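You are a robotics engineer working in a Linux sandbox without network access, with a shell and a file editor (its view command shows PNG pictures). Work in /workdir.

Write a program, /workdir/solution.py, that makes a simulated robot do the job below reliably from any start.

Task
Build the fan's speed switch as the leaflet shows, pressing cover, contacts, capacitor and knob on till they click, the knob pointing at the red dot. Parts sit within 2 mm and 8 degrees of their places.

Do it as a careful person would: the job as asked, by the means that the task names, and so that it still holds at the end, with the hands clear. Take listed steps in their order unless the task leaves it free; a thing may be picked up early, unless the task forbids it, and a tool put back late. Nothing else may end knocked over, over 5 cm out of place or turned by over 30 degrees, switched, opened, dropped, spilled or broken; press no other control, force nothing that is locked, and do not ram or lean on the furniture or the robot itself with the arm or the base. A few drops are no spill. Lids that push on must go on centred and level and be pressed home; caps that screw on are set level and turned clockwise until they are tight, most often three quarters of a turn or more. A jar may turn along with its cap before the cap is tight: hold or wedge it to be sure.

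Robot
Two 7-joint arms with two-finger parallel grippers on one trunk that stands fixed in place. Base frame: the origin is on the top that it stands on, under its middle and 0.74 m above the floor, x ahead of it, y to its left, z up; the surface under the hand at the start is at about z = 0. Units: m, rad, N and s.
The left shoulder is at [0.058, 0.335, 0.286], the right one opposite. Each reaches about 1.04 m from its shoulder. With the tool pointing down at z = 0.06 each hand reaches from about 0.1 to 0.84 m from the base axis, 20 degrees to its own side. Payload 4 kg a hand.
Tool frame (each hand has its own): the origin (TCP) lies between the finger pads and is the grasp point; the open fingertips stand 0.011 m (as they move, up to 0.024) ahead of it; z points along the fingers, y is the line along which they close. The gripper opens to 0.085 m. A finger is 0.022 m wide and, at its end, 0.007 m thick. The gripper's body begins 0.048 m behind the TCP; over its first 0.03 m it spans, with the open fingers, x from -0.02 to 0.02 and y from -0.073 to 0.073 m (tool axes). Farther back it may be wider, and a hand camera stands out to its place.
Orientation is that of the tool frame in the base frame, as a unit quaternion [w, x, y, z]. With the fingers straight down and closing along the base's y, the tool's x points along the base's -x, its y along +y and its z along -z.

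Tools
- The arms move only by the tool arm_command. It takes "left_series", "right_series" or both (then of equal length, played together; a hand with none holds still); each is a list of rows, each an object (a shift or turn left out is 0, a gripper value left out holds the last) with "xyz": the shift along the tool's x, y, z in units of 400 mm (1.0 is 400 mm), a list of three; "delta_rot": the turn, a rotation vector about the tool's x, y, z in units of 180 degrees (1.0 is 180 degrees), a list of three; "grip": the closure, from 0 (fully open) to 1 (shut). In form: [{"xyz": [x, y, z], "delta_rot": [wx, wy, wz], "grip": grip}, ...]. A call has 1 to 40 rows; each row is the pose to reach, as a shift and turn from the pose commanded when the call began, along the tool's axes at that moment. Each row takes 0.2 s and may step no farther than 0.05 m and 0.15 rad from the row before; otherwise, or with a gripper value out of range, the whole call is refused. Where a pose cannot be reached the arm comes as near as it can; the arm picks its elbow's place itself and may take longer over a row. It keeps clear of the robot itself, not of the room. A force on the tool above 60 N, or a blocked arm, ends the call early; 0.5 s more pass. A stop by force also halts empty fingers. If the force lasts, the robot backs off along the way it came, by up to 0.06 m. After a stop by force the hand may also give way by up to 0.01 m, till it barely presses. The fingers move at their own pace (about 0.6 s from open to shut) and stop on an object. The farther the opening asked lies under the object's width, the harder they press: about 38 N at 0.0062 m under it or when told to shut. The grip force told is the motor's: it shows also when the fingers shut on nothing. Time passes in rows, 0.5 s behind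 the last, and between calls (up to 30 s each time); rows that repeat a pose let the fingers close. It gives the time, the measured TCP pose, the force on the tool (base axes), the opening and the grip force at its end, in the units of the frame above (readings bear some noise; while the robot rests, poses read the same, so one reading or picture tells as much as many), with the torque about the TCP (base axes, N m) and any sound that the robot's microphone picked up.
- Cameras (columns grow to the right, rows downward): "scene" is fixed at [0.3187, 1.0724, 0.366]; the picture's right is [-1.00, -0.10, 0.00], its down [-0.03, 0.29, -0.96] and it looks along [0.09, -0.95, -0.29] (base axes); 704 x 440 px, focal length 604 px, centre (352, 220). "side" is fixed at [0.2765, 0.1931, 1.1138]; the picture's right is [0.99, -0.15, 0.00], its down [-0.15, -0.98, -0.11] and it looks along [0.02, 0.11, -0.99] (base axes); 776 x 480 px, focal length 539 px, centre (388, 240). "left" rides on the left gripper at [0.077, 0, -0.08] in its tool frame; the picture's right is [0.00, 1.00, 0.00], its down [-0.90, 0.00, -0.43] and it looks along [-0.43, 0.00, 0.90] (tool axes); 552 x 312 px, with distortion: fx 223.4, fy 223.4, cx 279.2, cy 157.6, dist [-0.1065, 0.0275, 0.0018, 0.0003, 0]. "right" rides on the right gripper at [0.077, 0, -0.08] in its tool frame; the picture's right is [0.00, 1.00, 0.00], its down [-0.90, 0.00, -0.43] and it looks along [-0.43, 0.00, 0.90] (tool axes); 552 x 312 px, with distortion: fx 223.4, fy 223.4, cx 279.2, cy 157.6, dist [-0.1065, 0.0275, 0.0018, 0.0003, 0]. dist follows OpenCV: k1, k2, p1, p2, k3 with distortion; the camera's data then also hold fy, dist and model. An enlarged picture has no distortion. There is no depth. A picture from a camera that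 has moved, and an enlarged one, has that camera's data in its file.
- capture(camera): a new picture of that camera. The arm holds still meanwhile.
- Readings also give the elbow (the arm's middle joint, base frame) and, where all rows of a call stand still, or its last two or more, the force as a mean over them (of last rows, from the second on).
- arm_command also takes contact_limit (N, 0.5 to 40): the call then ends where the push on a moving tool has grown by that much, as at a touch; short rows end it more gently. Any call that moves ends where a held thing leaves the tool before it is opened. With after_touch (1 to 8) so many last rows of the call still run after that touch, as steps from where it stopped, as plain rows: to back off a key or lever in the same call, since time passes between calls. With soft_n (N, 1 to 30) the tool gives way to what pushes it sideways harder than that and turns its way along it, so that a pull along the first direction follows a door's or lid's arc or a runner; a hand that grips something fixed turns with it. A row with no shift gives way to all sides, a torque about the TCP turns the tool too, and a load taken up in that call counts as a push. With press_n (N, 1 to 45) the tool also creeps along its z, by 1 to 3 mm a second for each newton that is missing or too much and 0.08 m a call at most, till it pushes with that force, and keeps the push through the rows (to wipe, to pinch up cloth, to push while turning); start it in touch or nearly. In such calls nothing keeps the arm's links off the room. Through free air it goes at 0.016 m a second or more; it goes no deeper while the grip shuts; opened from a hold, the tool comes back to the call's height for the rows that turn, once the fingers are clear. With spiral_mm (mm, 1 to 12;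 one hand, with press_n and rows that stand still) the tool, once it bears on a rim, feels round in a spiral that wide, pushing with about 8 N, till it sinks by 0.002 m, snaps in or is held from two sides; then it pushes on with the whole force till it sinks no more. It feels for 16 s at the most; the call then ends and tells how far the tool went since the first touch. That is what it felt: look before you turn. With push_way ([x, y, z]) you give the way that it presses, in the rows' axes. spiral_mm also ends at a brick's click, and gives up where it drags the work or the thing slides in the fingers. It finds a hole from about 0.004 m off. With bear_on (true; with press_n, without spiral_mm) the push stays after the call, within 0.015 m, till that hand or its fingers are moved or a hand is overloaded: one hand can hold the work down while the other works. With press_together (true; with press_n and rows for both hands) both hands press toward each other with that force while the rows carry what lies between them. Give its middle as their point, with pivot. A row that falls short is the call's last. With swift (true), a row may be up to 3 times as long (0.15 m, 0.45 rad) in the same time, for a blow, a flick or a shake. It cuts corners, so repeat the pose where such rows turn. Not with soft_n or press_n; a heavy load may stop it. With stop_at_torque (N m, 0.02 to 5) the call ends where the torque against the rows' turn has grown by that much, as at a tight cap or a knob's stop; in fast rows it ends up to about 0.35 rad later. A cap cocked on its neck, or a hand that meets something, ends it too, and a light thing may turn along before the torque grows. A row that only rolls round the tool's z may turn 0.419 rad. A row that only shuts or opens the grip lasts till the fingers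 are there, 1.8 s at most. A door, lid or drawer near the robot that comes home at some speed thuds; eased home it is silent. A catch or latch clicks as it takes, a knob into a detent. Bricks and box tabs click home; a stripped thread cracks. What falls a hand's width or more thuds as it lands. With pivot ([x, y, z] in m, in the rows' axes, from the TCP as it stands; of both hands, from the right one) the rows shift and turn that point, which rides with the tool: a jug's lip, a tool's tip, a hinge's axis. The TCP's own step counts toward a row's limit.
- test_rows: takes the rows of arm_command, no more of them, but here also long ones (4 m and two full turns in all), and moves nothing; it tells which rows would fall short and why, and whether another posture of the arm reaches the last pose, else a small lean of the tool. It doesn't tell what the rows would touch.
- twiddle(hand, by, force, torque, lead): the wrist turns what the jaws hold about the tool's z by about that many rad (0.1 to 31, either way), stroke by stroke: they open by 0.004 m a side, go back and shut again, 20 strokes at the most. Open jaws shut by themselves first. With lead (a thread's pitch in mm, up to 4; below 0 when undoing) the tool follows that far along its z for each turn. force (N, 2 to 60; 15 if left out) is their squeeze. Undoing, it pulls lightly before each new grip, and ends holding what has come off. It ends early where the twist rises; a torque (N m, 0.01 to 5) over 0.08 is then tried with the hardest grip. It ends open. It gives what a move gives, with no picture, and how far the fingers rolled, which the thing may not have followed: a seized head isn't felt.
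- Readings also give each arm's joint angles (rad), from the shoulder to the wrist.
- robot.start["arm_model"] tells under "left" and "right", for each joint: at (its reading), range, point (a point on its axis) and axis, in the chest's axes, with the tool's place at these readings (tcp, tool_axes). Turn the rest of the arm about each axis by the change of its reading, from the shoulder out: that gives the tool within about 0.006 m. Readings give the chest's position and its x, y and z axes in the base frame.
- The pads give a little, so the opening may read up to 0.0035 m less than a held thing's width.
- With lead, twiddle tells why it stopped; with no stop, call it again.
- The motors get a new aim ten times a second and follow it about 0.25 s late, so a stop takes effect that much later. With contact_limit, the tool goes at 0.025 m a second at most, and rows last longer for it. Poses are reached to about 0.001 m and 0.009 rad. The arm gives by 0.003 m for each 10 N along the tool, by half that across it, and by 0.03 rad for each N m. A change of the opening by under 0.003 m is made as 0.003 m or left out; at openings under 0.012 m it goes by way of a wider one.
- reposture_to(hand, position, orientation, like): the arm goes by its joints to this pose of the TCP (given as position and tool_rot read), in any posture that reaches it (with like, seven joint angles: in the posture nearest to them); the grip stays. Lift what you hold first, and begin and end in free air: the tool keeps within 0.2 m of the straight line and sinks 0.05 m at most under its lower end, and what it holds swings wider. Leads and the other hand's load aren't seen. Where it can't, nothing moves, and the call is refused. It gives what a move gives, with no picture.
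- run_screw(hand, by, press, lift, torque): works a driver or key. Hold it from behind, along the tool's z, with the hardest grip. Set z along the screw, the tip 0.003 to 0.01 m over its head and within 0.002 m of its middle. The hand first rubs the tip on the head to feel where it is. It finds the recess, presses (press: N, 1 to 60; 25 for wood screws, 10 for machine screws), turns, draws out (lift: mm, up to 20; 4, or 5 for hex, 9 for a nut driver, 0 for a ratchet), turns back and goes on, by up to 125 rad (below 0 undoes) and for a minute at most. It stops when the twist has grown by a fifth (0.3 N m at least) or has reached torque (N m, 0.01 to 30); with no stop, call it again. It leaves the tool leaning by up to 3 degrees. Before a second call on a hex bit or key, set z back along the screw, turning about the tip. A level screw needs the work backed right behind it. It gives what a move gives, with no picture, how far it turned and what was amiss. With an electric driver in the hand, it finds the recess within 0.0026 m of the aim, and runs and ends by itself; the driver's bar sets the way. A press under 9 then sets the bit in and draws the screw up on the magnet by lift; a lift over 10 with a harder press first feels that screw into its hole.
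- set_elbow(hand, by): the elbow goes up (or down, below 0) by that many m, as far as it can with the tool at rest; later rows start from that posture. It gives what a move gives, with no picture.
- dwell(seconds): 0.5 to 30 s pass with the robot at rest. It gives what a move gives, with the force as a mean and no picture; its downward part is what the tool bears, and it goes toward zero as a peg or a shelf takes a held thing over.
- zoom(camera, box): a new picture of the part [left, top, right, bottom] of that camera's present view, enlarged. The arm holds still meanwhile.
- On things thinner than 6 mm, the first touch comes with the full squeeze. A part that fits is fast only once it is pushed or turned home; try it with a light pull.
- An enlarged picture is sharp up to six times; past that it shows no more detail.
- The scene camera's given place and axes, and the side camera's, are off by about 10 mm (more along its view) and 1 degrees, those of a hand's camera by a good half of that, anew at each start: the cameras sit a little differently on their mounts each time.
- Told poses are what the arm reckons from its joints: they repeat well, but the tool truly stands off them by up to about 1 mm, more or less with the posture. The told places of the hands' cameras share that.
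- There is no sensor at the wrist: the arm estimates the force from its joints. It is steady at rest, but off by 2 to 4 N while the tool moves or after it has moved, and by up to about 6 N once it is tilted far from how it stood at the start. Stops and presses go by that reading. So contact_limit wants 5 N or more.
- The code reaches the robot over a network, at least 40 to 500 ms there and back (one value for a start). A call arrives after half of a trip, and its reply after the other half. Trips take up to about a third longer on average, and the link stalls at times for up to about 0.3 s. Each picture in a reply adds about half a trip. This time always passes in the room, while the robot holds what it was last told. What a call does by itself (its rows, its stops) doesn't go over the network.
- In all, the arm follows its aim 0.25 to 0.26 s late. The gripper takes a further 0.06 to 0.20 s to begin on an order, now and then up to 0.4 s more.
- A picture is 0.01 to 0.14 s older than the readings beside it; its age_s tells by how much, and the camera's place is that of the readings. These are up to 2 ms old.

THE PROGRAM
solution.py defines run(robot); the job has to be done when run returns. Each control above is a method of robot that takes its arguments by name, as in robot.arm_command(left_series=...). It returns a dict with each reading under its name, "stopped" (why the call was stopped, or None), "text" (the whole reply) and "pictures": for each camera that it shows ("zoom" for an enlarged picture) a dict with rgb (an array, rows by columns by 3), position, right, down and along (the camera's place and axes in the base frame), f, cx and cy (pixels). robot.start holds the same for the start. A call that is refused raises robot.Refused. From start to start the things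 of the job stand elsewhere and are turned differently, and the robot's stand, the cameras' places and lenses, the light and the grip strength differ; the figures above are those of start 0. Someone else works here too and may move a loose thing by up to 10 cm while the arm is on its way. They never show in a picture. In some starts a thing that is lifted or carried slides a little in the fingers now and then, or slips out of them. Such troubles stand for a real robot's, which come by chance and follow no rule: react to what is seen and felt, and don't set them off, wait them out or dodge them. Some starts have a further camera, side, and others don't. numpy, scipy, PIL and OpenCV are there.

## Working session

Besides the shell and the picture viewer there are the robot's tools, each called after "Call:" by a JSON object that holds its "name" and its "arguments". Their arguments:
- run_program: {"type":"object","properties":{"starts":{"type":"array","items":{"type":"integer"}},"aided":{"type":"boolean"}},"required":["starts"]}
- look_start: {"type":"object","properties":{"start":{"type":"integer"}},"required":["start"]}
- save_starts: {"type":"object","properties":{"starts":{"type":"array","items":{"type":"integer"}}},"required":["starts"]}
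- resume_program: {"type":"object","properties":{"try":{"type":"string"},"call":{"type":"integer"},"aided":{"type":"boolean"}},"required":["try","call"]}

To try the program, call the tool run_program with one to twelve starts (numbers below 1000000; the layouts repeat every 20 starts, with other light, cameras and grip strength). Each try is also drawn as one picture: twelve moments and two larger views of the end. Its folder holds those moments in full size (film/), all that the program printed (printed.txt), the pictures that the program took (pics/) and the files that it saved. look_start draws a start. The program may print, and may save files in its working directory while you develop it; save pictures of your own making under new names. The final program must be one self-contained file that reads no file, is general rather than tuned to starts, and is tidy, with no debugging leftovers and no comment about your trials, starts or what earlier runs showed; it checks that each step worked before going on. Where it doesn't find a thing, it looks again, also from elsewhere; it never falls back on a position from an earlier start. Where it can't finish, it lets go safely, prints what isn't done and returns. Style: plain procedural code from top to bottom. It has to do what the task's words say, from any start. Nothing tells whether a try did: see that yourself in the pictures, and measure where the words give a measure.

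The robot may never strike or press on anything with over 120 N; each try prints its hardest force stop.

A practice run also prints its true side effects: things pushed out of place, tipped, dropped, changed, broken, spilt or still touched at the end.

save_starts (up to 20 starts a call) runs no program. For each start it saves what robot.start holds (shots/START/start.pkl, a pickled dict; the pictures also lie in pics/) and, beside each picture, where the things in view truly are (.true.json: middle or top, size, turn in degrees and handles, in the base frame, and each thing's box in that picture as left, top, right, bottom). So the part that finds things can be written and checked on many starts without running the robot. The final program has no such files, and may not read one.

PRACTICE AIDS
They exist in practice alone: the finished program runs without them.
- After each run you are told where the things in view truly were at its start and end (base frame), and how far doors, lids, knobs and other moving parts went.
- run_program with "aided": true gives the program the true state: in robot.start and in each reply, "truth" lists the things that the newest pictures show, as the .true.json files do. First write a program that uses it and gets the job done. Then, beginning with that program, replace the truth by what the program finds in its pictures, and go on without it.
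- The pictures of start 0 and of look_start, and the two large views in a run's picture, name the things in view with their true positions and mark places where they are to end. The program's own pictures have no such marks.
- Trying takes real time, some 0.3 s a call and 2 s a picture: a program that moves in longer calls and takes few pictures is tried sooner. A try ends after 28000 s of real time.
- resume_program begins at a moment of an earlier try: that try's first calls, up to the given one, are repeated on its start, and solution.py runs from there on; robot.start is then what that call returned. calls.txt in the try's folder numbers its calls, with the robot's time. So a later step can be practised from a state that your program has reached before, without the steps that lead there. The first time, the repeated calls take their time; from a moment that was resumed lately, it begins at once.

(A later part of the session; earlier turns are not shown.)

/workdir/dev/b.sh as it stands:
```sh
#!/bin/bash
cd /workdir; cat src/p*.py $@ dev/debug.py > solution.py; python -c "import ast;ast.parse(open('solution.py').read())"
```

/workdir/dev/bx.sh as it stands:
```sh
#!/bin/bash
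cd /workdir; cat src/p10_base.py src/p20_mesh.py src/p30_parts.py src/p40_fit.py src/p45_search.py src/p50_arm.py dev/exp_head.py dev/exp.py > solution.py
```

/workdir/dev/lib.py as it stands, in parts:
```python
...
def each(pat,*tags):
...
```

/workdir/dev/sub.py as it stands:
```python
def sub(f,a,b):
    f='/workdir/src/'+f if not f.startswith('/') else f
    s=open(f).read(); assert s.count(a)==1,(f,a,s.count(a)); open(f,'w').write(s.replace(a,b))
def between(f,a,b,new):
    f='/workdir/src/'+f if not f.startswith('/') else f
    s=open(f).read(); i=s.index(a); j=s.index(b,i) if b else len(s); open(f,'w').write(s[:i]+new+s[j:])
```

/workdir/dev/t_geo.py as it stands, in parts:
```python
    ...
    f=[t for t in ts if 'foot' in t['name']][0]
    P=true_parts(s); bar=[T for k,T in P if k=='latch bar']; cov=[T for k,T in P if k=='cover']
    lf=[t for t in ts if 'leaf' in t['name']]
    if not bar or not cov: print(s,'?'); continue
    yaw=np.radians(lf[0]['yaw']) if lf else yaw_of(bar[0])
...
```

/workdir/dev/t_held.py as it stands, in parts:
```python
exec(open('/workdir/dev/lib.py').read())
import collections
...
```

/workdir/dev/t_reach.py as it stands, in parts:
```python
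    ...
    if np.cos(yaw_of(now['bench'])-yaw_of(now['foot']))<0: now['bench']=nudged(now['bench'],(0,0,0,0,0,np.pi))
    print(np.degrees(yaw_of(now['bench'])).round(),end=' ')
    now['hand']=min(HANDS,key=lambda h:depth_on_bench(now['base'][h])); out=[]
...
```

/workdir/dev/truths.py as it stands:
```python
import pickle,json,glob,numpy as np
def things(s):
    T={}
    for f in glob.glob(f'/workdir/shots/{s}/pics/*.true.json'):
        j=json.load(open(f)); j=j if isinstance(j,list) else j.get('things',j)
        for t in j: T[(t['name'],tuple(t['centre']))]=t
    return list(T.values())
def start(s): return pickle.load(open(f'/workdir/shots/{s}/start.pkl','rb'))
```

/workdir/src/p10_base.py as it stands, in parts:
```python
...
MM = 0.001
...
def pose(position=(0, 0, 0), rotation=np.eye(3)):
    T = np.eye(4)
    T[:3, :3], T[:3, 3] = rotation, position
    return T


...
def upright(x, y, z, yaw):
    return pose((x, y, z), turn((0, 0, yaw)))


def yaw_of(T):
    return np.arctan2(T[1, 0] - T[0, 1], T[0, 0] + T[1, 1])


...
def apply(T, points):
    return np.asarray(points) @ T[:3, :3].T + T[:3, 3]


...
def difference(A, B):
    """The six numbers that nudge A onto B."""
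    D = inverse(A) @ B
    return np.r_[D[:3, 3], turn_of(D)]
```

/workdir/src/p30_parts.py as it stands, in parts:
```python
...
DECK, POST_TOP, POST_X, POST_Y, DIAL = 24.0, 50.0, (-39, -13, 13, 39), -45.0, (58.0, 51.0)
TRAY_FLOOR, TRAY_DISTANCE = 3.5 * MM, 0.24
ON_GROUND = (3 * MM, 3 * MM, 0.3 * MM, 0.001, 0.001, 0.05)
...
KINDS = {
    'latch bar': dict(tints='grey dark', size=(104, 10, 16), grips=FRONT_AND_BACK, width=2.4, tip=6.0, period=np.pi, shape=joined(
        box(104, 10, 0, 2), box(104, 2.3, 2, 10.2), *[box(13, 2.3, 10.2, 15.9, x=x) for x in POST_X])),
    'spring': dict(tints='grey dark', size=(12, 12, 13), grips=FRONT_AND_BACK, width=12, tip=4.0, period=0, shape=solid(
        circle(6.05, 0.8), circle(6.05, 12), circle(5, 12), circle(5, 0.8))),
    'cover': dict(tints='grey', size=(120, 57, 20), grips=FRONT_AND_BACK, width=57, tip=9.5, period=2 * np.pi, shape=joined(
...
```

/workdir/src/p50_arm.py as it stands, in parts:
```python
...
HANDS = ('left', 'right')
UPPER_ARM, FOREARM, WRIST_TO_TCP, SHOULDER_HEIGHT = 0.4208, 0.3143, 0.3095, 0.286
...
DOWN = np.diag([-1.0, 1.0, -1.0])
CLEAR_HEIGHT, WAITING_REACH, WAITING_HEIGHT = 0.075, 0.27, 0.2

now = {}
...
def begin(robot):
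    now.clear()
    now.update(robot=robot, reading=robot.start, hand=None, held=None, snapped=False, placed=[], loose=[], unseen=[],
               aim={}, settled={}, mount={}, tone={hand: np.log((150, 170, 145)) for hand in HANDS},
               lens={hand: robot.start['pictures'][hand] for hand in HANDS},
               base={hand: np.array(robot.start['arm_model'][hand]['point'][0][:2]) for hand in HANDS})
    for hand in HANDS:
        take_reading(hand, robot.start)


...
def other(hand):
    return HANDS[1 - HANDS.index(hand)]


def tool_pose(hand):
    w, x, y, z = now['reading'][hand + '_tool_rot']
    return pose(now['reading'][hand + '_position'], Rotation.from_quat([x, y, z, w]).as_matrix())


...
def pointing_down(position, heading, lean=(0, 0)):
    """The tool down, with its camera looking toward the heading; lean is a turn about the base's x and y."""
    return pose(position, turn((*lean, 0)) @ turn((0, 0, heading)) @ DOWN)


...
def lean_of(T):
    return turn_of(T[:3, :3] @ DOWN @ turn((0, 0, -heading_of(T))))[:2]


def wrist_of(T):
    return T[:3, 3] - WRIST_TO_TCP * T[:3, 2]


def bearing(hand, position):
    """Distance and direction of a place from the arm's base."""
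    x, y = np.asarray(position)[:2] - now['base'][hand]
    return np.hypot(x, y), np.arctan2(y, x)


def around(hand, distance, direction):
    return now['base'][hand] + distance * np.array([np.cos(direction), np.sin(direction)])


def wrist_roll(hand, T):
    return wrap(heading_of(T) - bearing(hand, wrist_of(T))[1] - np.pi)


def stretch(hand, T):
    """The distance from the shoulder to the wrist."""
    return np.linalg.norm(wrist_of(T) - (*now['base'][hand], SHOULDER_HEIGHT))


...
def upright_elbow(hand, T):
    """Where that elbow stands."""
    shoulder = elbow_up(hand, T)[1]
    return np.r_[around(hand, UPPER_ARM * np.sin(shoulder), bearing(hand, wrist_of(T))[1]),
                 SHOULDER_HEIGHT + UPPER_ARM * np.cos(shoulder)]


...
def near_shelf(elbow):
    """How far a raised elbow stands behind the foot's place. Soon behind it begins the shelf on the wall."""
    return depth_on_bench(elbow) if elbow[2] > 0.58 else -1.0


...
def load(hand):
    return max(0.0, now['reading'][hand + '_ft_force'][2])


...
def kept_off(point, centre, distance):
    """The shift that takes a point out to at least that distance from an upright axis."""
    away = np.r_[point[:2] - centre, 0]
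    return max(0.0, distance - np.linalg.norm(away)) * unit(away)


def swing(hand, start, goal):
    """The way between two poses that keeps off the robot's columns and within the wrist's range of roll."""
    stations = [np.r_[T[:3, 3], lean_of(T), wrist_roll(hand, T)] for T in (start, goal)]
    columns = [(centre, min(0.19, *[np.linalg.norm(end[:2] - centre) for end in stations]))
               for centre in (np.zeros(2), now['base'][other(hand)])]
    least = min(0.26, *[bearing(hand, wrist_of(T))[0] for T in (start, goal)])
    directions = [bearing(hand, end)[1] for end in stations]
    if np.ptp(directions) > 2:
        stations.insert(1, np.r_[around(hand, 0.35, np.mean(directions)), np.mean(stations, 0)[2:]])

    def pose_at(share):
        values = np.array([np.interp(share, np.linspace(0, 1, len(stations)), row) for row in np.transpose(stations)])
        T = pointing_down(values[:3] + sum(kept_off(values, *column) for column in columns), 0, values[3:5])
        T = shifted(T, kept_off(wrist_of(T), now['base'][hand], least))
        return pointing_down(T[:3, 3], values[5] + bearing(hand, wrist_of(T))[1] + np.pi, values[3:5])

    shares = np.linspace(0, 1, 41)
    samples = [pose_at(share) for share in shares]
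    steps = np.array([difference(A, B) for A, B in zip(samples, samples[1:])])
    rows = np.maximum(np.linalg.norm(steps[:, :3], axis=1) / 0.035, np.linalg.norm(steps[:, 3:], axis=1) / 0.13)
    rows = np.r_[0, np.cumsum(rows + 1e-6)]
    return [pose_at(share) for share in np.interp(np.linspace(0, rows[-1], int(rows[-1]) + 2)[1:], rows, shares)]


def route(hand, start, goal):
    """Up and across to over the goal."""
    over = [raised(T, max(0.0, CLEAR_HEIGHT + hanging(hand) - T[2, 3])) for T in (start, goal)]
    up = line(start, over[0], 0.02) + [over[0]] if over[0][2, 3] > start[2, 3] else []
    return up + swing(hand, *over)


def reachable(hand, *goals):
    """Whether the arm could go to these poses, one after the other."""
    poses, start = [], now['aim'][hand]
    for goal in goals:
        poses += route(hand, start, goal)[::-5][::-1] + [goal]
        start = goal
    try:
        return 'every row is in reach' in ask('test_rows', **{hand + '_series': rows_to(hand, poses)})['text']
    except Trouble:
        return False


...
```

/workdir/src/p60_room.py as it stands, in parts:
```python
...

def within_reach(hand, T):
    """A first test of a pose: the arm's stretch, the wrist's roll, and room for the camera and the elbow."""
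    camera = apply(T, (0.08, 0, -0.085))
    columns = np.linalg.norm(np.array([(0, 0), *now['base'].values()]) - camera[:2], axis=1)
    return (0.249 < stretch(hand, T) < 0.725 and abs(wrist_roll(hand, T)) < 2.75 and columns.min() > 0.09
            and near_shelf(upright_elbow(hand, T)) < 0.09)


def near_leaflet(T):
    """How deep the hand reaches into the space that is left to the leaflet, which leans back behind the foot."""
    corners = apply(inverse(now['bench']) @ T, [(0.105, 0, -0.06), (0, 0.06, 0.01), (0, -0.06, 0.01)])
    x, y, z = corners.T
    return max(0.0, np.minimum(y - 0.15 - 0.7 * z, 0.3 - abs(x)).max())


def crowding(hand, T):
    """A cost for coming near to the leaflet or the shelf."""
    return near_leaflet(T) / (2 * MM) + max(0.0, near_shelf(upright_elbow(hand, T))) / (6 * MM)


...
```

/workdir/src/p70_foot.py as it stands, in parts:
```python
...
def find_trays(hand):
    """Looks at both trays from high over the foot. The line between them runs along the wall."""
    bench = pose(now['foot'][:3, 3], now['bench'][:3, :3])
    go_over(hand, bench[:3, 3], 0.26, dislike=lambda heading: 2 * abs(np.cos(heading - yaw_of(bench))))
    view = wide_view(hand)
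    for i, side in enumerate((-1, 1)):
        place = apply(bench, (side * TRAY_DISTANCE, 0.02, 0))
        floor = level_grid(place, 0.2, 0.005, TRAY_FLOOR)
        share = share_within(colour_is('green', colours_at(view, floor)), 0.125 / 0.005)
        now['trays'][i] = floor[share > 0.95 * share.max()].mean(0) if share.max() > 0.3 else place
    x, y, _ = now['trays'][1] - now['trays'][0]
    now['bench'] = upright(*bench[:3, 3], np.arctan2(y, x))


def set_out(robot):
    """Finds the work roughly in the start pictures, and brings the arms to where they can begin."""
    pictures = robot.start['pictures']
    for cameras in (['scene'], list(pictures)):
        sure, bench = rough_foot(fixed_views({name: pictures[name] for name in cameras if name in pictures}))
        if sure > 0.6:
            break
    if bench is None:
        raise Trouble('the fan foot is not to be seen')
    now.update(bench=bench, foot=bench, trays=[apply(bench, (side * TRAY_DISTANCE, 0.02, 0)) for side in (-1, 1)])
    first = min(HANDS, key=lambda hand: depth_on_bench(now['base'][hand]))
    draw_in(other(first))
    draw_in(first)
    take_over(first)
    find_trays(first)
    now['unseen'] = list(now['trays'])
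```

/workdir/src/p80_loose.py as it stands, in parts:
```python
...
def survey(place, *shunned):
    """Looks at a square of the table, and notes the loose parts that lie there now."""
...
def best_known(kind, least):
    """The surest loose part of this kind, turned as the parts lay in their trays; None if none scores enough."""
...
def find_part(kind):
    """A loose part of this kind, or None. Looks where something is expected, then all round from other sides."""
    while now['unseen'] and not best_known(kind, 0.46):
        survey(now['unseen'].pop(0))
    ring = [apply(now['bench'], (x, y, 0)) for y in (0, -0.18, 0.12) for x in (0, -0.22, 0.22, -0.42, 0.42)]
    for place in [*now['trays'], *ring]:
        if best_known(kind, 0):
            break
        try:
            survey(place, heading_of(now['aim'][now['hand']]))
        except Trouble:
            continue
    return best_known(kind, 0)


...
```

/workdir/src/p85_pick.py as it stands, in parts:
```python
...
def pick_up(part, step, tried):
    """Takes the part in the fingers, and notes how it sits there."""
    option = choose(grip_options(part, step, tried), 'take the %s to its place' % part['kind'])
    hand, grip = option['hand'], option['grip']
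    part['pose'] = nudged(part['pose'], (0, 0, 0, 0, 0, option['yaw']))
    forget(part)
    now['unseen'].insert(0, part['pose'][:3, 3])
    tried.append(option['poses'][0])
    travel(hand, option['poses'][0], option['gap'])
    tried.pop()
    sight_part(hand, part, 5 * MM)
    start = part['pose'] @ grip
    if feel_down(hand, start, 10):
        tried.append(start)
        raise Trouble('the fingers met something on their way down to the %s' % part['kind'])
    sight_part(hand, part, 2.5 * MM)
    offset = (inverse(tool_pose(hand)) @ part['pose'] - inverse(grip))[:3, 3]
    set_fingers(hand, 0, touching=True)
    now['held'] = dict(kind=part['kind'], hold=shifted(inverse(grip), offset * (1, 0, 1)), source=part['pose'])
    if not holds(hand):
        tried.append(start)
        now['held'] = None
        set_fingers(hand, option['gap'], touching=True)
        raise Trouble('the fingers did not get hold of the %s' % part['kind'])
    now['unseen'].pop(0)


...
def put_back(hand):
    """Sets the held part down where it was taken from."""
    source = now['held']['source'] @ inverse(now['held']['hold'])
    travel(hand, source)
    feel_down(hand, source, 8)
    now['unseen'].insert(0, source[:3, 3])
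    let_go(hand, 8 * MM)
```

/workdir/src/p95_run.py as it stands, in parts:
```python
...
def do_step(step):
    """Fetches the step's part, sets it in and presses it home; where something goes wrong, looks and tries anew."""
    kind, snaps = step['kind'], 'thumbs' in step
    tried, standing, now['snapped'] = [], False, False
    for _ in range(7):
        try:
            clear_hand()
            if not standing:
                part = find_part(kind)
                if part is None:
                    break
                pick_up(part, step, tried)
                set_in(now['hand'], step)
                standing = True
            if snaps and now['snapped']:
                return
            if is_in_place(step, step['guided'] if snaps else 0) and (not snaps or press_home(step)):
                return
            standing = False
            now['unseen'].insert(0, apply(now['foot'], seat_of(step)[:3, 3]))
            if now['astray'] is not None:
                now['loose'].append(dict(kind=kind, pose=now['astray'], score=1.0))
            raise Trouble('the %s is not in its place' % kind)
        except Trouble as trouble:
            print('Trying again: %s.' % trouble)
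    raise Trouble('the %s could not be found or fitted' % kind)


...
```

```bash
cd /workdir && cat > /tmp/e1.py <<'E'
import sys; sys.path.insert(0,'/workdir/dev')
from sub import *
# arm: routes keep the camera off the columns too
sub('p50_arm.py',"CLEAR_HEIGHT, WAITING_REACH","CAMERA_BODY, WRIST = (0.08, 0, -0.085), (0, 0, -WRIST_TO_TCP)\nCLEAR_HEIGHT, WAITING_REACH")
sub('p50_arm.py',"    return T[:3, 3] - WRIST_TO_TCP * T[:3, 2]\n","    return apply(T, WRIST)\n")
between('p50_arm.py','def swing(','def route(','''def swing(hand, start, goal):
    """The way between two poses that keeps off the robot's columns and within the wrist's range of roll."""
    stations = [np.r_[T[:3, 3], lean_of(T), wrist_roll(hand, T)] for T in (start, goal)]
    length = max(np.linalg.norm((goal - start)[:2, 3]), 0.1 * abs(stations[1][5] - stations[0][5]))
    guards = [(point, centre, ample) for point, ample in (((0, 0, 0), 0.19), (CAMERA_BODY, 0.16))
              for centre in (np.zeros(2), now['base'][other(hand)])] + [(WRIST, now['base'][hand], 0.26)]
    directions = [bearing(hand, end)[1] for end in stations]
    if np.ptp(directions) > 2:
        stations.insert(1, np.r_[around(hand, 0.35, np.mean(directions)), np.mean(stations, 0)[2:]])

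    def pose_of(values):
        direction = bearing(hand, wrist_of(pointing_down(values[:3], 0, values[3:5])))[1]
        return pointing_down(values[:3], direction + np.pi + values[5], values[3:5])

    def pose_at(share):
        values = np.array([np.interp(share, np.linspace(0, 1, len(stations)), row) for row in np.transpose(stations)])
        for point, centre, ample in guards:
            first, last = [np.linalg.norm(apply(T, point)[:2] - centre) for T in (start, goal)]
            least = min(ample, first + 0.5 * length * share, last + 0.5 * length * (1 - share))
            values[:3] += kept_off(apply(pose_of(values), point), centre, least)
        return pose_of(values)

    shares = np.linspace(0, 1, 41)
    samples = [pose_at(share) for share in shares]
    steps = np.array([difference(A, B) for A, B in zip(samples, samples[1:])])
    rows = np.maximum(np.linalg.norm(steps[:, :3], axis=1) / 0.035, np.linalg.norm(steps[:, 3:], axis=1) / 0.13)
    rows = np.r_[0, np.cumsum(rows + 1e-6)]
    return [pose_at(share) for share in np.interp(np.linspace(0, rows[-1], int(rows[-1]) + 2)[1:], rows, shares)]


''')
sub('p50_arm.py',"""        poses += route(hand, start, goal)[::-5][::-1] + [goal]
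""","""        way = route(hand, start, goal)
        poses += way[::-(len(way) // 18 + 1)][::-1] + [goal]
""")
sub('p50_arm.py',"""    \"\"\"How far a point lies behind the foot's place, toward the leaflet and the wall.\"\"\"""","""    \"\"\"How far a point lies behind the middle of the work, toward the leaflet and the wall.\"\"\"""")
sub('p50_arm.py',"""How far a raised elbow stands behind the foot's place. Soon""","""How far a raised elbow stands behind the middle of the work. Soon""")
between('p60_room.py','def within_reach(','def near_leaflet(','''def camera_room(T):
    """The distance from the hand's camera to the nearest of the robot's three columns."""
    return np.linalg.norm(np.array([(0, 0), *now['base'].values()]) - apply(T, CAMERA_BODY)[:2], axis=1).min()


def within_reach(hand, T):
    """A first test of a pose: the arm's stretch, the wrist's roll, and room for the camera and the elbow."""
    return (0.249 < stretch(hand, T) < 0.725 and abs(wrist_roll(hand, T)) < 2.75 and camera_room(T) > 0.09
            and near_shelf(upright_elbow(hand, T)) < 0.04)


''')
sub('p60_room.py','''    """A cost for coming near to the leaflet or the shelf."""
    return near_leaflet(T) / (2 * MM) + max(0.0, near_shelf(upright_elbow(hand, T))) / (6 * MM)
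''','''    """A cost for coming near to the leaflet, the shelf or the robot's columns."""
    return (near_leaflet(T) / (2 * MM) + max(0.0, near_shelf(upright_elbow(hand, T))) / (6 * MM)
            + max(0.0, 0.145 - camera_room(T)) / (10 * MM))
''')
sub('p70_foot.py',"""    now['bench'] = upright(*bench[:3, 3], np.arctan2(y, x))
""","""    now['bench'] = upright(*np.mean(now['trays'], 0)[:2], 0, np.arctan2(y, x)) @ pose((0, -TRAY_DEPTH, 0))
""")
sub('p70_foot.py',"place = apply(bench, (side * TRAY_DISTANCE, 0.02, 0))","place = apply(bench, (side * TRAY_DISTANCE, TRAY_DEPTH, 0))")
sub('p70_foot.py',"trays=[apply(bench, (side * TRAY_DISTANCE, 0.02, 0)) for side in (-1, 1)])","trays=[apply(bench, (side * TRAY_DISTANCE, TRAY_DEPTH, 0)) for side in (-1, 1)])")
sub('p30_parts.py',"TRAY_FLOOR, TRAY_DISTANCE = 3.5 * MM, 0.24","TRAY_FLOOR, TRAY_DISTANCE, TRAY_DEPTH = 3.5 * MM, 0.24, 0.02")
# places where a kind was last seen
sub('p50_arm.py',"""placed=[], loose=[], unseen=[],
""","""placed=[], loose=[],
               lost={kind: [] for kind in KINDS},
""")
sub('p80_loose.py',"""    while now['unseen'] and not best_known(kind, 0.46):
        survey(now['unseen'].pop(0))
""","""    for places in (now['lost'][kind], now['unseen']):
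        while places and not best_known(kind, 0.46):
            survey(places.pop())
""")
sub('p70_foot.py',"now['unseen'] = list(now['trays'])","now['unseen'] = now['trays'][::-1]")
sub('p85_pick.py',"    now['unseen'].insert(0, part['pose'][:3, 3])\n","    now['lost'][part['kind']].append(part['pose'][:3, 3])\n")
sub('p85_pick.py',"    now['unseen'].pop(0)\n","    now['lost'][part['kind']].pop()\n")
sub('p85_pick.py',"    now['unseen'].insert(0, source[:3, 3])\n","    now['lost'][now['held']['kind']].append(source[:3, 3])\n")
sub('p95_run.py',"""            now['held'] = None
            now['unseen'].insert(0, tool_pose(hand)[:3, 3])
""","""            now['lost'][now['held']['kind']].append(tool_pose(hand)[:3, 3])
            now['held'] = None
""")
sub('p95_run.py',"now['unseen'].insert(0, apply(","now['lost'][kind].append(apply(")
E
python /tmp/e1.py && grep -n unseen src/*.py; cat dev/t_held.py | head -40
```

```text
src/p70_foot.py:154:    now['unseen'] = now['trays'][::-1]
src/p80_loose.py:33:    for places in (now['lost'][kind], now['unseen']):
exec(open('/workdir/dev/lib.py').read())
import collections
GAIN=9; _l=locate; C=[]
def locate(*a,**k):
    r=_l(*a,**k); C.append(r); return r
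R=[]; last=None
for r,i,l in each(sys.argv[1],'sight_held'):
    if last==(r,i-1): continue
    last=(r,i); v=l['view']; k=l['name']; tool=v['tool']; G=l['guess']
    if r=='023_start47' and 'bar' in k: continue
    ref=None
    for dz,dp in ((0,0),(1.5,0),(3,0),(5,0),(2,.12)):
        pad=tool@pose((0,0,finger_reach(v['opening'])-5*MM))
        B=nudged(pad,(0,0,0,0,dp,0))@inverse(pad)@raised(G,dz*MM)
        C.clear(); hold_in(v,k,inverse(tool)@B,v['opening'])
        if ref is None: ref=C[0][0]
        R.append((r,i,k,dz,dp,[(difference(ref,T),q) for T,q in C],np.linalg.norm(lean_of(tool))))
pickle.dump(R,open(sys.argv[2],'wb'))
```

```bash
cd /workdir && python - <<'E'
s=open('dev/t_reach.py').read()
s=s.replace("    print(np.degrees","    cov=[T for k,T in P if k=='cover']\n    if bar and cov: now['bench']=upright(*((bar[0]+cov[0])/2)[:2,3],0,yaw_of(now['bench']))@pose((0,-0.081,0))\n    print(np.degrees")
open('dev/t_reach.py','w').write(s)
E
OMP_NUM_THREADS=1 python dev/t_reach.py 1,4,17,14,19,18,0,3,6,7
```

```text
-88.0 1 [0.232, -0.088] -101.0 r0/1 r0/3 r0/3 r0/3 r0/3 r0/0 r0/0 r0/0 r0/0 l0/4 l0/1 l0/3 l0/3 l0/0 l0/0
-86.0 4 [0.214, -0.085] -84.0 r0/1 r0/3 r0/3 r0/3 r1/4 r0/0 r0/0 r0/0 r0/0 l0/4 l0/1 l0/3 l0/3 l0/0 l0/0
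-88.0 17 [0.232, -0.101] -87.0 r0/1 r0/3 r0/3 r0/3 r1/4 r0/0 r0/0 r0/0 r1/2 l0/4 l0/1 l0/3 l0/3 l0/0 l0/0
-92.0 14 [0.187, 0.129] -89.0 r1/6 r1/6 r0/4 r0/3 r2/5 r0/3 r2/3 r0/0 r1/1 r0/2^11 r0/1 r1/4 l0/7 l1/2 l0/0
-90.0 19 [0.188, 0.124] -99.0 r1/2 r2/5 r1/4 r0/3 r0/3 r0/2 r2/3 r0/0 r1/1 r0/0^0 r0/1 r1/4 l0/7 l0/0 l0/0
-44.0 18 [0.368, -0.184] -56.0 r0/1 r0/3 r0/3 r0/3 r0/3 r0/1 r0/1 r0/1 r0/1 r0/1 r0/0 r0/3 r0/3 r0/1 r0/0
-118.0 0 [0.346, 0.22] -131.0 l0/25 l0/3 l0/3 l0/3 l0/3 l0/1 l0/1 l0/1 l0/1 l0/1 l0/0 l0/3 l0/3 l0/1 l0/0
-138.0 3 [0.357, 0.211] -137.0 l0/1 l0/3 l0/3 l0/3 l0/3 l0/0 l0/0 l0/1 l0/1 l0/1 l0/0 l0/3 l0/3 l0/1 l0/0
-132.0 6 [0.401, 0.2] -140.0 l0/1 l0/3 l0/3 l0/3 l0/3 l0/1 l0/0 l0/1 l0/1 l0/1 l1/2 l0/3 l0/3 l0/1 l0/0
-137.0 7 [0.398, 0.205] -130.0 l0/1 l0/3 l0/3 l0/3 l0/3 l0/1 l0/1 l0/1 l0/1 l0/1 l1/1 l0/3 l0/3 l0/1 l0/0
```

```bash
cd /workdir && OMP_NUM_THREADS=1 timeout 550 python dev/t_held.py '023* 024*' /tmp/h.pkl && python - <<'E'
import pickle,numpy as np,collections
np.set_printoptions(precision=2,suppress=True,linewidth=200)
R=pickle.load(open('/tmp/h.pkl','rb'))
for dz,dp in ((0,0),(1.5,0),(3,0),(5,0),(2,.12)):
    print('---',dz,dp)
    D=collections.defaultdict(list)
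    for r,i,k,a,b,C,lean in R:
        if (a,b)==(dz,dp): D[k.split()[-1]].append((C[1][1]-C[0][1],np.linalg.norm(C[0][0][:2])*1e3,np.linalg.norm(C[1][0][:2])*1e3,C[1][0][2]*1e3,r,i))
    for k,v in D.items():
        g=np.array([x[:4] for x in v]); print(k,len(v),'gain',np.percentile(g[:,0],[5,50,95,100]),'xy nom',np.percentile(g[:,1],[50,100]),'xy slid',np.percentile(g[:,2],[50,100]),'z slid',np.percentile(g[:,3],[0,50,100]))
        if dz==0:
            for x in v:
                if x[0]>.09: print('     ',x[4],x[5],np.array(x[:4]))
E
```

```text
--- 0 0
bar 5 gain [-0.04  0.01  0.03  0.03] xy nom [0. 0.] xy slid [0.8  1.38] z slid [-6.15 -0.13  0.38]
spring 24 gain [-0.02  0.03  0.09  0.14] xy nom [0. 0.] xy slid [1.28 3.01] z slid [-1.42 -0.23  0.29]
      023_start45 30 [ 0.14  0.    1.64 -1.34]
      023_start47 23 [ 0.09  0.    1.5  -0.25]
key 20 gain [-0.    0.13  0.28  0.38] xy nom [0. 0.] xy slid [0.56 1.07] z slid [-2.3  -0.97  0.13]
      023_start45 44 [ 0.09  0.    0.68 -1.2 ]
      023_start45 51 [ 0.11  0.    0.48 -0.77]
      023_start45 58 [ 0.1   0.    0.38 -0.66]
      023_start47 65 [ 0.12  0.    0.75 -0.94]
      023_start64 56 [ 0.14  0.    0.62 -0.97]
      023_start64 63 [ 0.14  0.    0.43 -0.79]
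      023_start64 70 [ 0.22  0.    0.98 -1.73]
      023_start74 49 [ 0.28  0.    0.81 -1.27]
      023_start74 56 [ 0.12  0.    0.39 -1.05]
      023_start74 63 [ 0.27  0.    0.89 -1.45]
      023_start74 70 [ 0.17  0.    0.72 -0.97]
      023_start79 49 [ 0.15  0.    0.75 -1.28]
      023_start79 56 [ 0.19  0.    0.31 -1.1 ]
      023_start79 63 [ 0.22  0.    0.73 -1.35]
      023_start79 70 [ 0.38  0.    1.07 -2.3 ]
cover 5 gain [0.01 0.04 0.19 0.21] xy nom [0. 0.] xy slid [0.25 0.29] z slid [-1.03 -0.52 -0.09]
      023_start64 78 [ 0.21  0.    0.28 -1.03]
      023_start74 78 [ 0.14  0.    0.29 -0.78]
contact 15 gain [-0.08  0.06  0.17  0.26] xy nom [0. 0.] xy slid [0.55 2.28] z slid [-2.66 -0.63  0.57]
      023_start47 97 [ 0.13  0.    0.83 -0.76]
      023_start64 99 [ 0.12  0.    2.28 -2.66]
      023_start79 94 [ 0.26  0.    1.51 -2.21]
capacitor 5 gain [-0.03  0.03  0.07  0.08] xy nom [0. 0.] xy slid [0.33 0.55] z slid [-0.55  0.03  0.2 ]
knob 5 gain [0.06 0.12 0.19 0.19] xy nom [0. 0.] xy slid [1.4  1.67] z slid [-1.54 -1.4  -0.76]
      023_start47 113 [ 0.12  0.    1.64 -1.4 ]
      023_start74 118 [ 0.19  0.    0.84 -1.54]
      023_start79 116 [ 0.15  0.    1.67 -1.42]
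--- 1.5 0
bar 5 gain [-0.02  0.04  0.05  0.05] xy nom [0.45 1.26] xy slid [0.44 1.74] z slid [-5.68 -0.34  1.38]
spring 24 gain [0.02 0.1  0.21 0.24] xy nom [0.88 1.48] xy slid [0.48 1.98] z slid [-1.59 -0.08  1.4 ]
key 20 gain [0.21 0.36 0.54 0.55] xy nom [0.95 1.06] xy slid [0.59 1.09] z slid [-2.35 -1.02  0.32]
cover 5 gain [0.34 0.41 0.45 0.45] xy nom [0.59 0.67] xy slid [0.26 0.28] z slid [-0.99 -0.53 -0.22]
contact 15 gain [0.06 0.12 0.24 0.26] xy nom [0.59 1.13] xy slid [0.64 2.11] z slid [-2.53 -0.37  0.26]
capacitor 5 gain [0.12 0.25 0.31 0.31] xy nom [0.5  1.13] xy slid [0.29 0.54] z slid [-0.56  0.05  1.02]
knob 5 gain [0.25 0.35 0.44 0.45] xy nom [0.45 1.64] xy slid [1.1  1.61] z slid [-1.7  -1.32  0.  ]
--- 3 0
bar 5 gain [0.02 0.05 0.08 0.09] xy nom [0.72 1.08] xy slid [0.47 0.64] z slid [-4.56 -0.59  1.52]
spring 24 gain [0.1  0.16 0.22 0.22] xy nom [0.69 1.35] xy slid [0.69 2.06] z slid [-1.51 -0.01  1.03]
key 20 gain [0.29 0.5  0.54 0.56] xy nom [0.23 1.92] xy slid [0.52 1.18] z slid [-2.47 -0.97  0.4 ]
cover 5 gain [0.45 0.51 0.52 0.52] xy nom [1.17 1.43] xy slid [0.18 0.28] z slid [-1.04 -0.45 -0.14]
contact 15 gain [0.2  0.33 0.45 0.47] xy nom [0.43 1.18] xy slid [0.53 0.98] z slid [-2.06 -0.29  0.05]
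capacitor 5 gain [0.23 0.33 0.38 0.38] xy nom [0.78 1.  ] xy slid [0.49 1.13] z slid [-0.44  0.3   1.07]
knob 5 gain [0.39 0.41 0.45 0.46] xy nom [0.56 0.86] xy slid [0.75 1.33] z slid [-1.47 -1.06 -0.56]
--- 5 0
bar 5 gain [0.04 0.12 0.16 0.17] xy nom [0.68 1.12] xy slid [0.36 0.66] z slid [-2.45 -0.42  1.84]
spring 24 gain [0.15 0.21 0.26 0.26] xy nom [0.69 1.15] xy slid [0.45 1.54] z slid [-1.79  0.32  1.71]
key 20 gain [0.43 0.56 0.66 0.68] xy nom [0.9  1.53] xy slid [0.48 1.16] z slid [-2.42 -0.97  0.41]
cover 5 gain [0.57 0.62 0.68 0.68] xy nom [0.81 1.14] xy slid [0.22 0.3 ] z slid [-1.07 -0.52 -0.13]
contact 15 gain [0.26 0.33 0.49 0.49] xy nom [0.71 1.75] xy slid [0.6  2.09] z slid [-2.42 -0.46  0.51]
capacitor 5 gain [0.31 0.42 0.45 0.45] xy nom [0.23 1.35] xy slid [0.26 0.56] z slid [-0.59 -0.02  1.08]
knob 5 gain [0.42 0.43 0.52 0.53] xy nom [0.31 1.61] xy slid [0.71 1.41] z slid [-1.43 -1.11 -0.27]
--- 2 0.12
bar 5 gain [0.07 0.1  0.13 0.13] xy nom [1.98 2.74] xy slid [0.46 0.66] z slid [-4.   -0.52  0.73]
spring 24 gain [-0.    0.13  0.22  0.24] xy nom [1.11 2.32] xy slid [0.45 2.1 ] z slid [-2.37 -0.06  1.47]
key 20 gain [0.35 0.45 0.57 0.58] xy nom [1.74 2.46] xy slid [0.53 1.18] z slid [-2.47 -1.04  0.34]
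cover 5 gain [0.48 0.54 0.55 0.55] xy nom [1.58 1.77] xy slid [0.18 0.29] z slid [-1.05 -0.47 -0.12]
contact 15 gain [0.11 0.2  0.29 0.3 ] xy nom [1.89 2.87] xy slid [0.28 1.75] z slid [-1.63 -0.21  0.57]
capacitor 5 gain [0.08 0.21 0.31 0.33] xy nom [2.3  2.47] xy slid [0.28 0.62] z slid [-0.43  0.16  1.03]
knob 5 gain [0.36 0.38 0.46 0.47] xy nom [1.11 1.63] xy slid [1.16 1.57] z slid [-1.49 -1.31 -0.  ]
```

```bash
cd /workdir && cat > dev/t_gain.py <<'E'
exec(open('/workdir/dev/lib.py').read())
import collections
D=collections.defaultdict(list); prev=None
for r,i,l in each(sys.argv[1],'hold_in'):
    if prev and prev[:2]==(r,i-1):
        a=prev[2]; D[l['name'].split()[-1]].append((l['q']-a['q'],a['q'],l['q'],*(difference(a['T'],l['T'])*1e3)[:3],r,i)); prev=None
    else: prev=(r,i,l)
for k,v in D.items():
    g=np.array([x[:6] for x in v]); print(k,len(v),'gain',np.percentile(g[:,0],[5,50,95,100]),'q',np.percentile(g[:,1],[0,50]),'dz',np.percentile(g[:,5],[0,50,100]))
    for x in v:
        if x[0]>.1: print('     ',x[6],x[7],np.array(x[:6]))
E
OMP_NUM_THREADS=1 python dev/t_gain.py '024*'
```

```text
bar 6 gain [-0.067  0.006  0.072  0.083] q [0.721 0.783] dz [-7.322 -0.816  0.258]
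spring 24 gain [-0.     0.032  0.121  0.175] q [0.479 0.591] dz [-1.774 -0.396  0.236]
      024_start407 27 [ 0.12   0.553  0.674  1.33  -0.132 -0.961]
      024_start414 53 [ 0.175  0.479  0.654  1.818  0.168 -1.774]
      024_start419 24 [ 0.121  0.52   0.64   1.167  0.303 -0.444]
key 24 gain [0.004 0.104 0.333 0.383] q [0.529 0.674] dz [-1.884 -0.954  0.18 ]
      024_start401 75 [ 0.188  0.632  0.82   0.543 -0.103 -0.871]
      024_start404 51 [ 0.108  0.808  0.916  0.515 -0.064 -0.986]
      024_start407 59 [ 0.1    0.666  0.766  0.48   0.034 -0.622]
      024_start414 61 [ 0.339  0.57   0.909  1.082  0.168 -1.808]
      024_start414 69 [ 0.203  0.586  0.788  0.511  0.065 -1.524]
      024_start414 77 [ 0.269  0.553  0.822  0.912  0.017 -1.527]
      024_start414 85 [ 0.205  0.653  0.858  0.561 -0.021 -1.136]
      024_start418 59 [ 0.208  0.552  0.76   0.662 -0.11  -1.14 ]
      024_start418 67 [ 0.148  0.758  0.907 -0.529  0.001 -0.988]
      024_start418 75 [ 0.304  0.591  0.895  0.793 -0.164 -1.338]
      024_start419 59 [ 0.383  0.529  0.912  1.089  0.176 -1.884]
      024_start419 67 [ 0.15   0.677  0.826  0.4   -0.019 -1.255]
      024_start419 83 [ 0.231  0.652  0.883  0.641  0.129 -1.244]
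cover 6 gain [0.022 0.046 0.275 0.276] q [0.65  0.837] dz [-1.196 -0.465 -0.18 ]
      024_start414 94 [ 0.276  0.652  0.927 -0.334 -0.475 -1.196]
      024_start418 84 [ 0.271  0.65   0.921 -0.276  0.013 -1.148]
contact 18 gain [-0.113 -0.019  0.177  0.209] q [0.55  0.716] dz [-2.015 -0.275  0.754]
      024_start418 102 [ 0.209  0.55   0.759 -0.015  0.138 -0.375]
      024_start418 111 [ 0.171  0.551  0.723  0.044 -0.473 -2.015]
capacitor 7 gain [-0.111 -0.017  0.18   0.219] q [0.477 0.812] dz [-1.703 -0.17   0.688]
      024_start414 127 [ 0.219  0.477  0.695 -0.229  0.025 -1.703]
knob 6 gain [0.011 0.04  0.195 0.242] q [0.509 0.709] dz [-2.146 -0.811 -0.26 ]
      024_start418 129 [ 0.242  0.509  0.751 -0.55  -1.209 -2.146]
```

```bash
cd /workdir && dev/b.sh && cat > dev/t_swing.py <<'E'
exec(open('/workdir/dev/lib.py').read())
class R: pass
r=R(); r.start=start(1); begin(r)
rng=np.random.default_rng(0); worst=0; n=0; far=0
for i in range(400):
    hand=HANDS[i%2]; Ts=[]
    now['bench']=upright(.215,0,0,-np.pi/2)
    while len(Ts)<2:
        T=pointing_down((rng.uniform(.13,.33),rng.uniform(-.45,.45),rng.choice([.1,.17])),rng.uniform(-3.2,3.2),rng.normal(0,.1,2))
        if within_reach(hand,T): Ts.append(T)
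    P=[Ts[0]]+swing(hand,*Ts)
    S=np.array([difference(a,b) for a,b in zip(P,P[1:])])
    m=max(np.linalg.norm(S[:,:3],axis=1).max()/.05,np.linalg.norm(S[:,3:],axis=1).max()/.15)
    e=abs(difference(P[-1],Ts[1])).max()
    far=max(far,max(T[0,3] for T in P))
    if m>.95 or e>1e-6 or max(near_leaflet(T) for T in P)>0: print(i,hand,'step %.2f'%m,'end',e,'leaf',max(near_leaflet(T) for T in P),near_leaflet(Ts[0]),near_leaflet(Ts[1]),Ts[0][:3,3],Ts[1][:3,3])
print(far)
E
OMP_NUM_THREADS=1 python dev/t_swing.py
```

```text
0.38709837587113805
```

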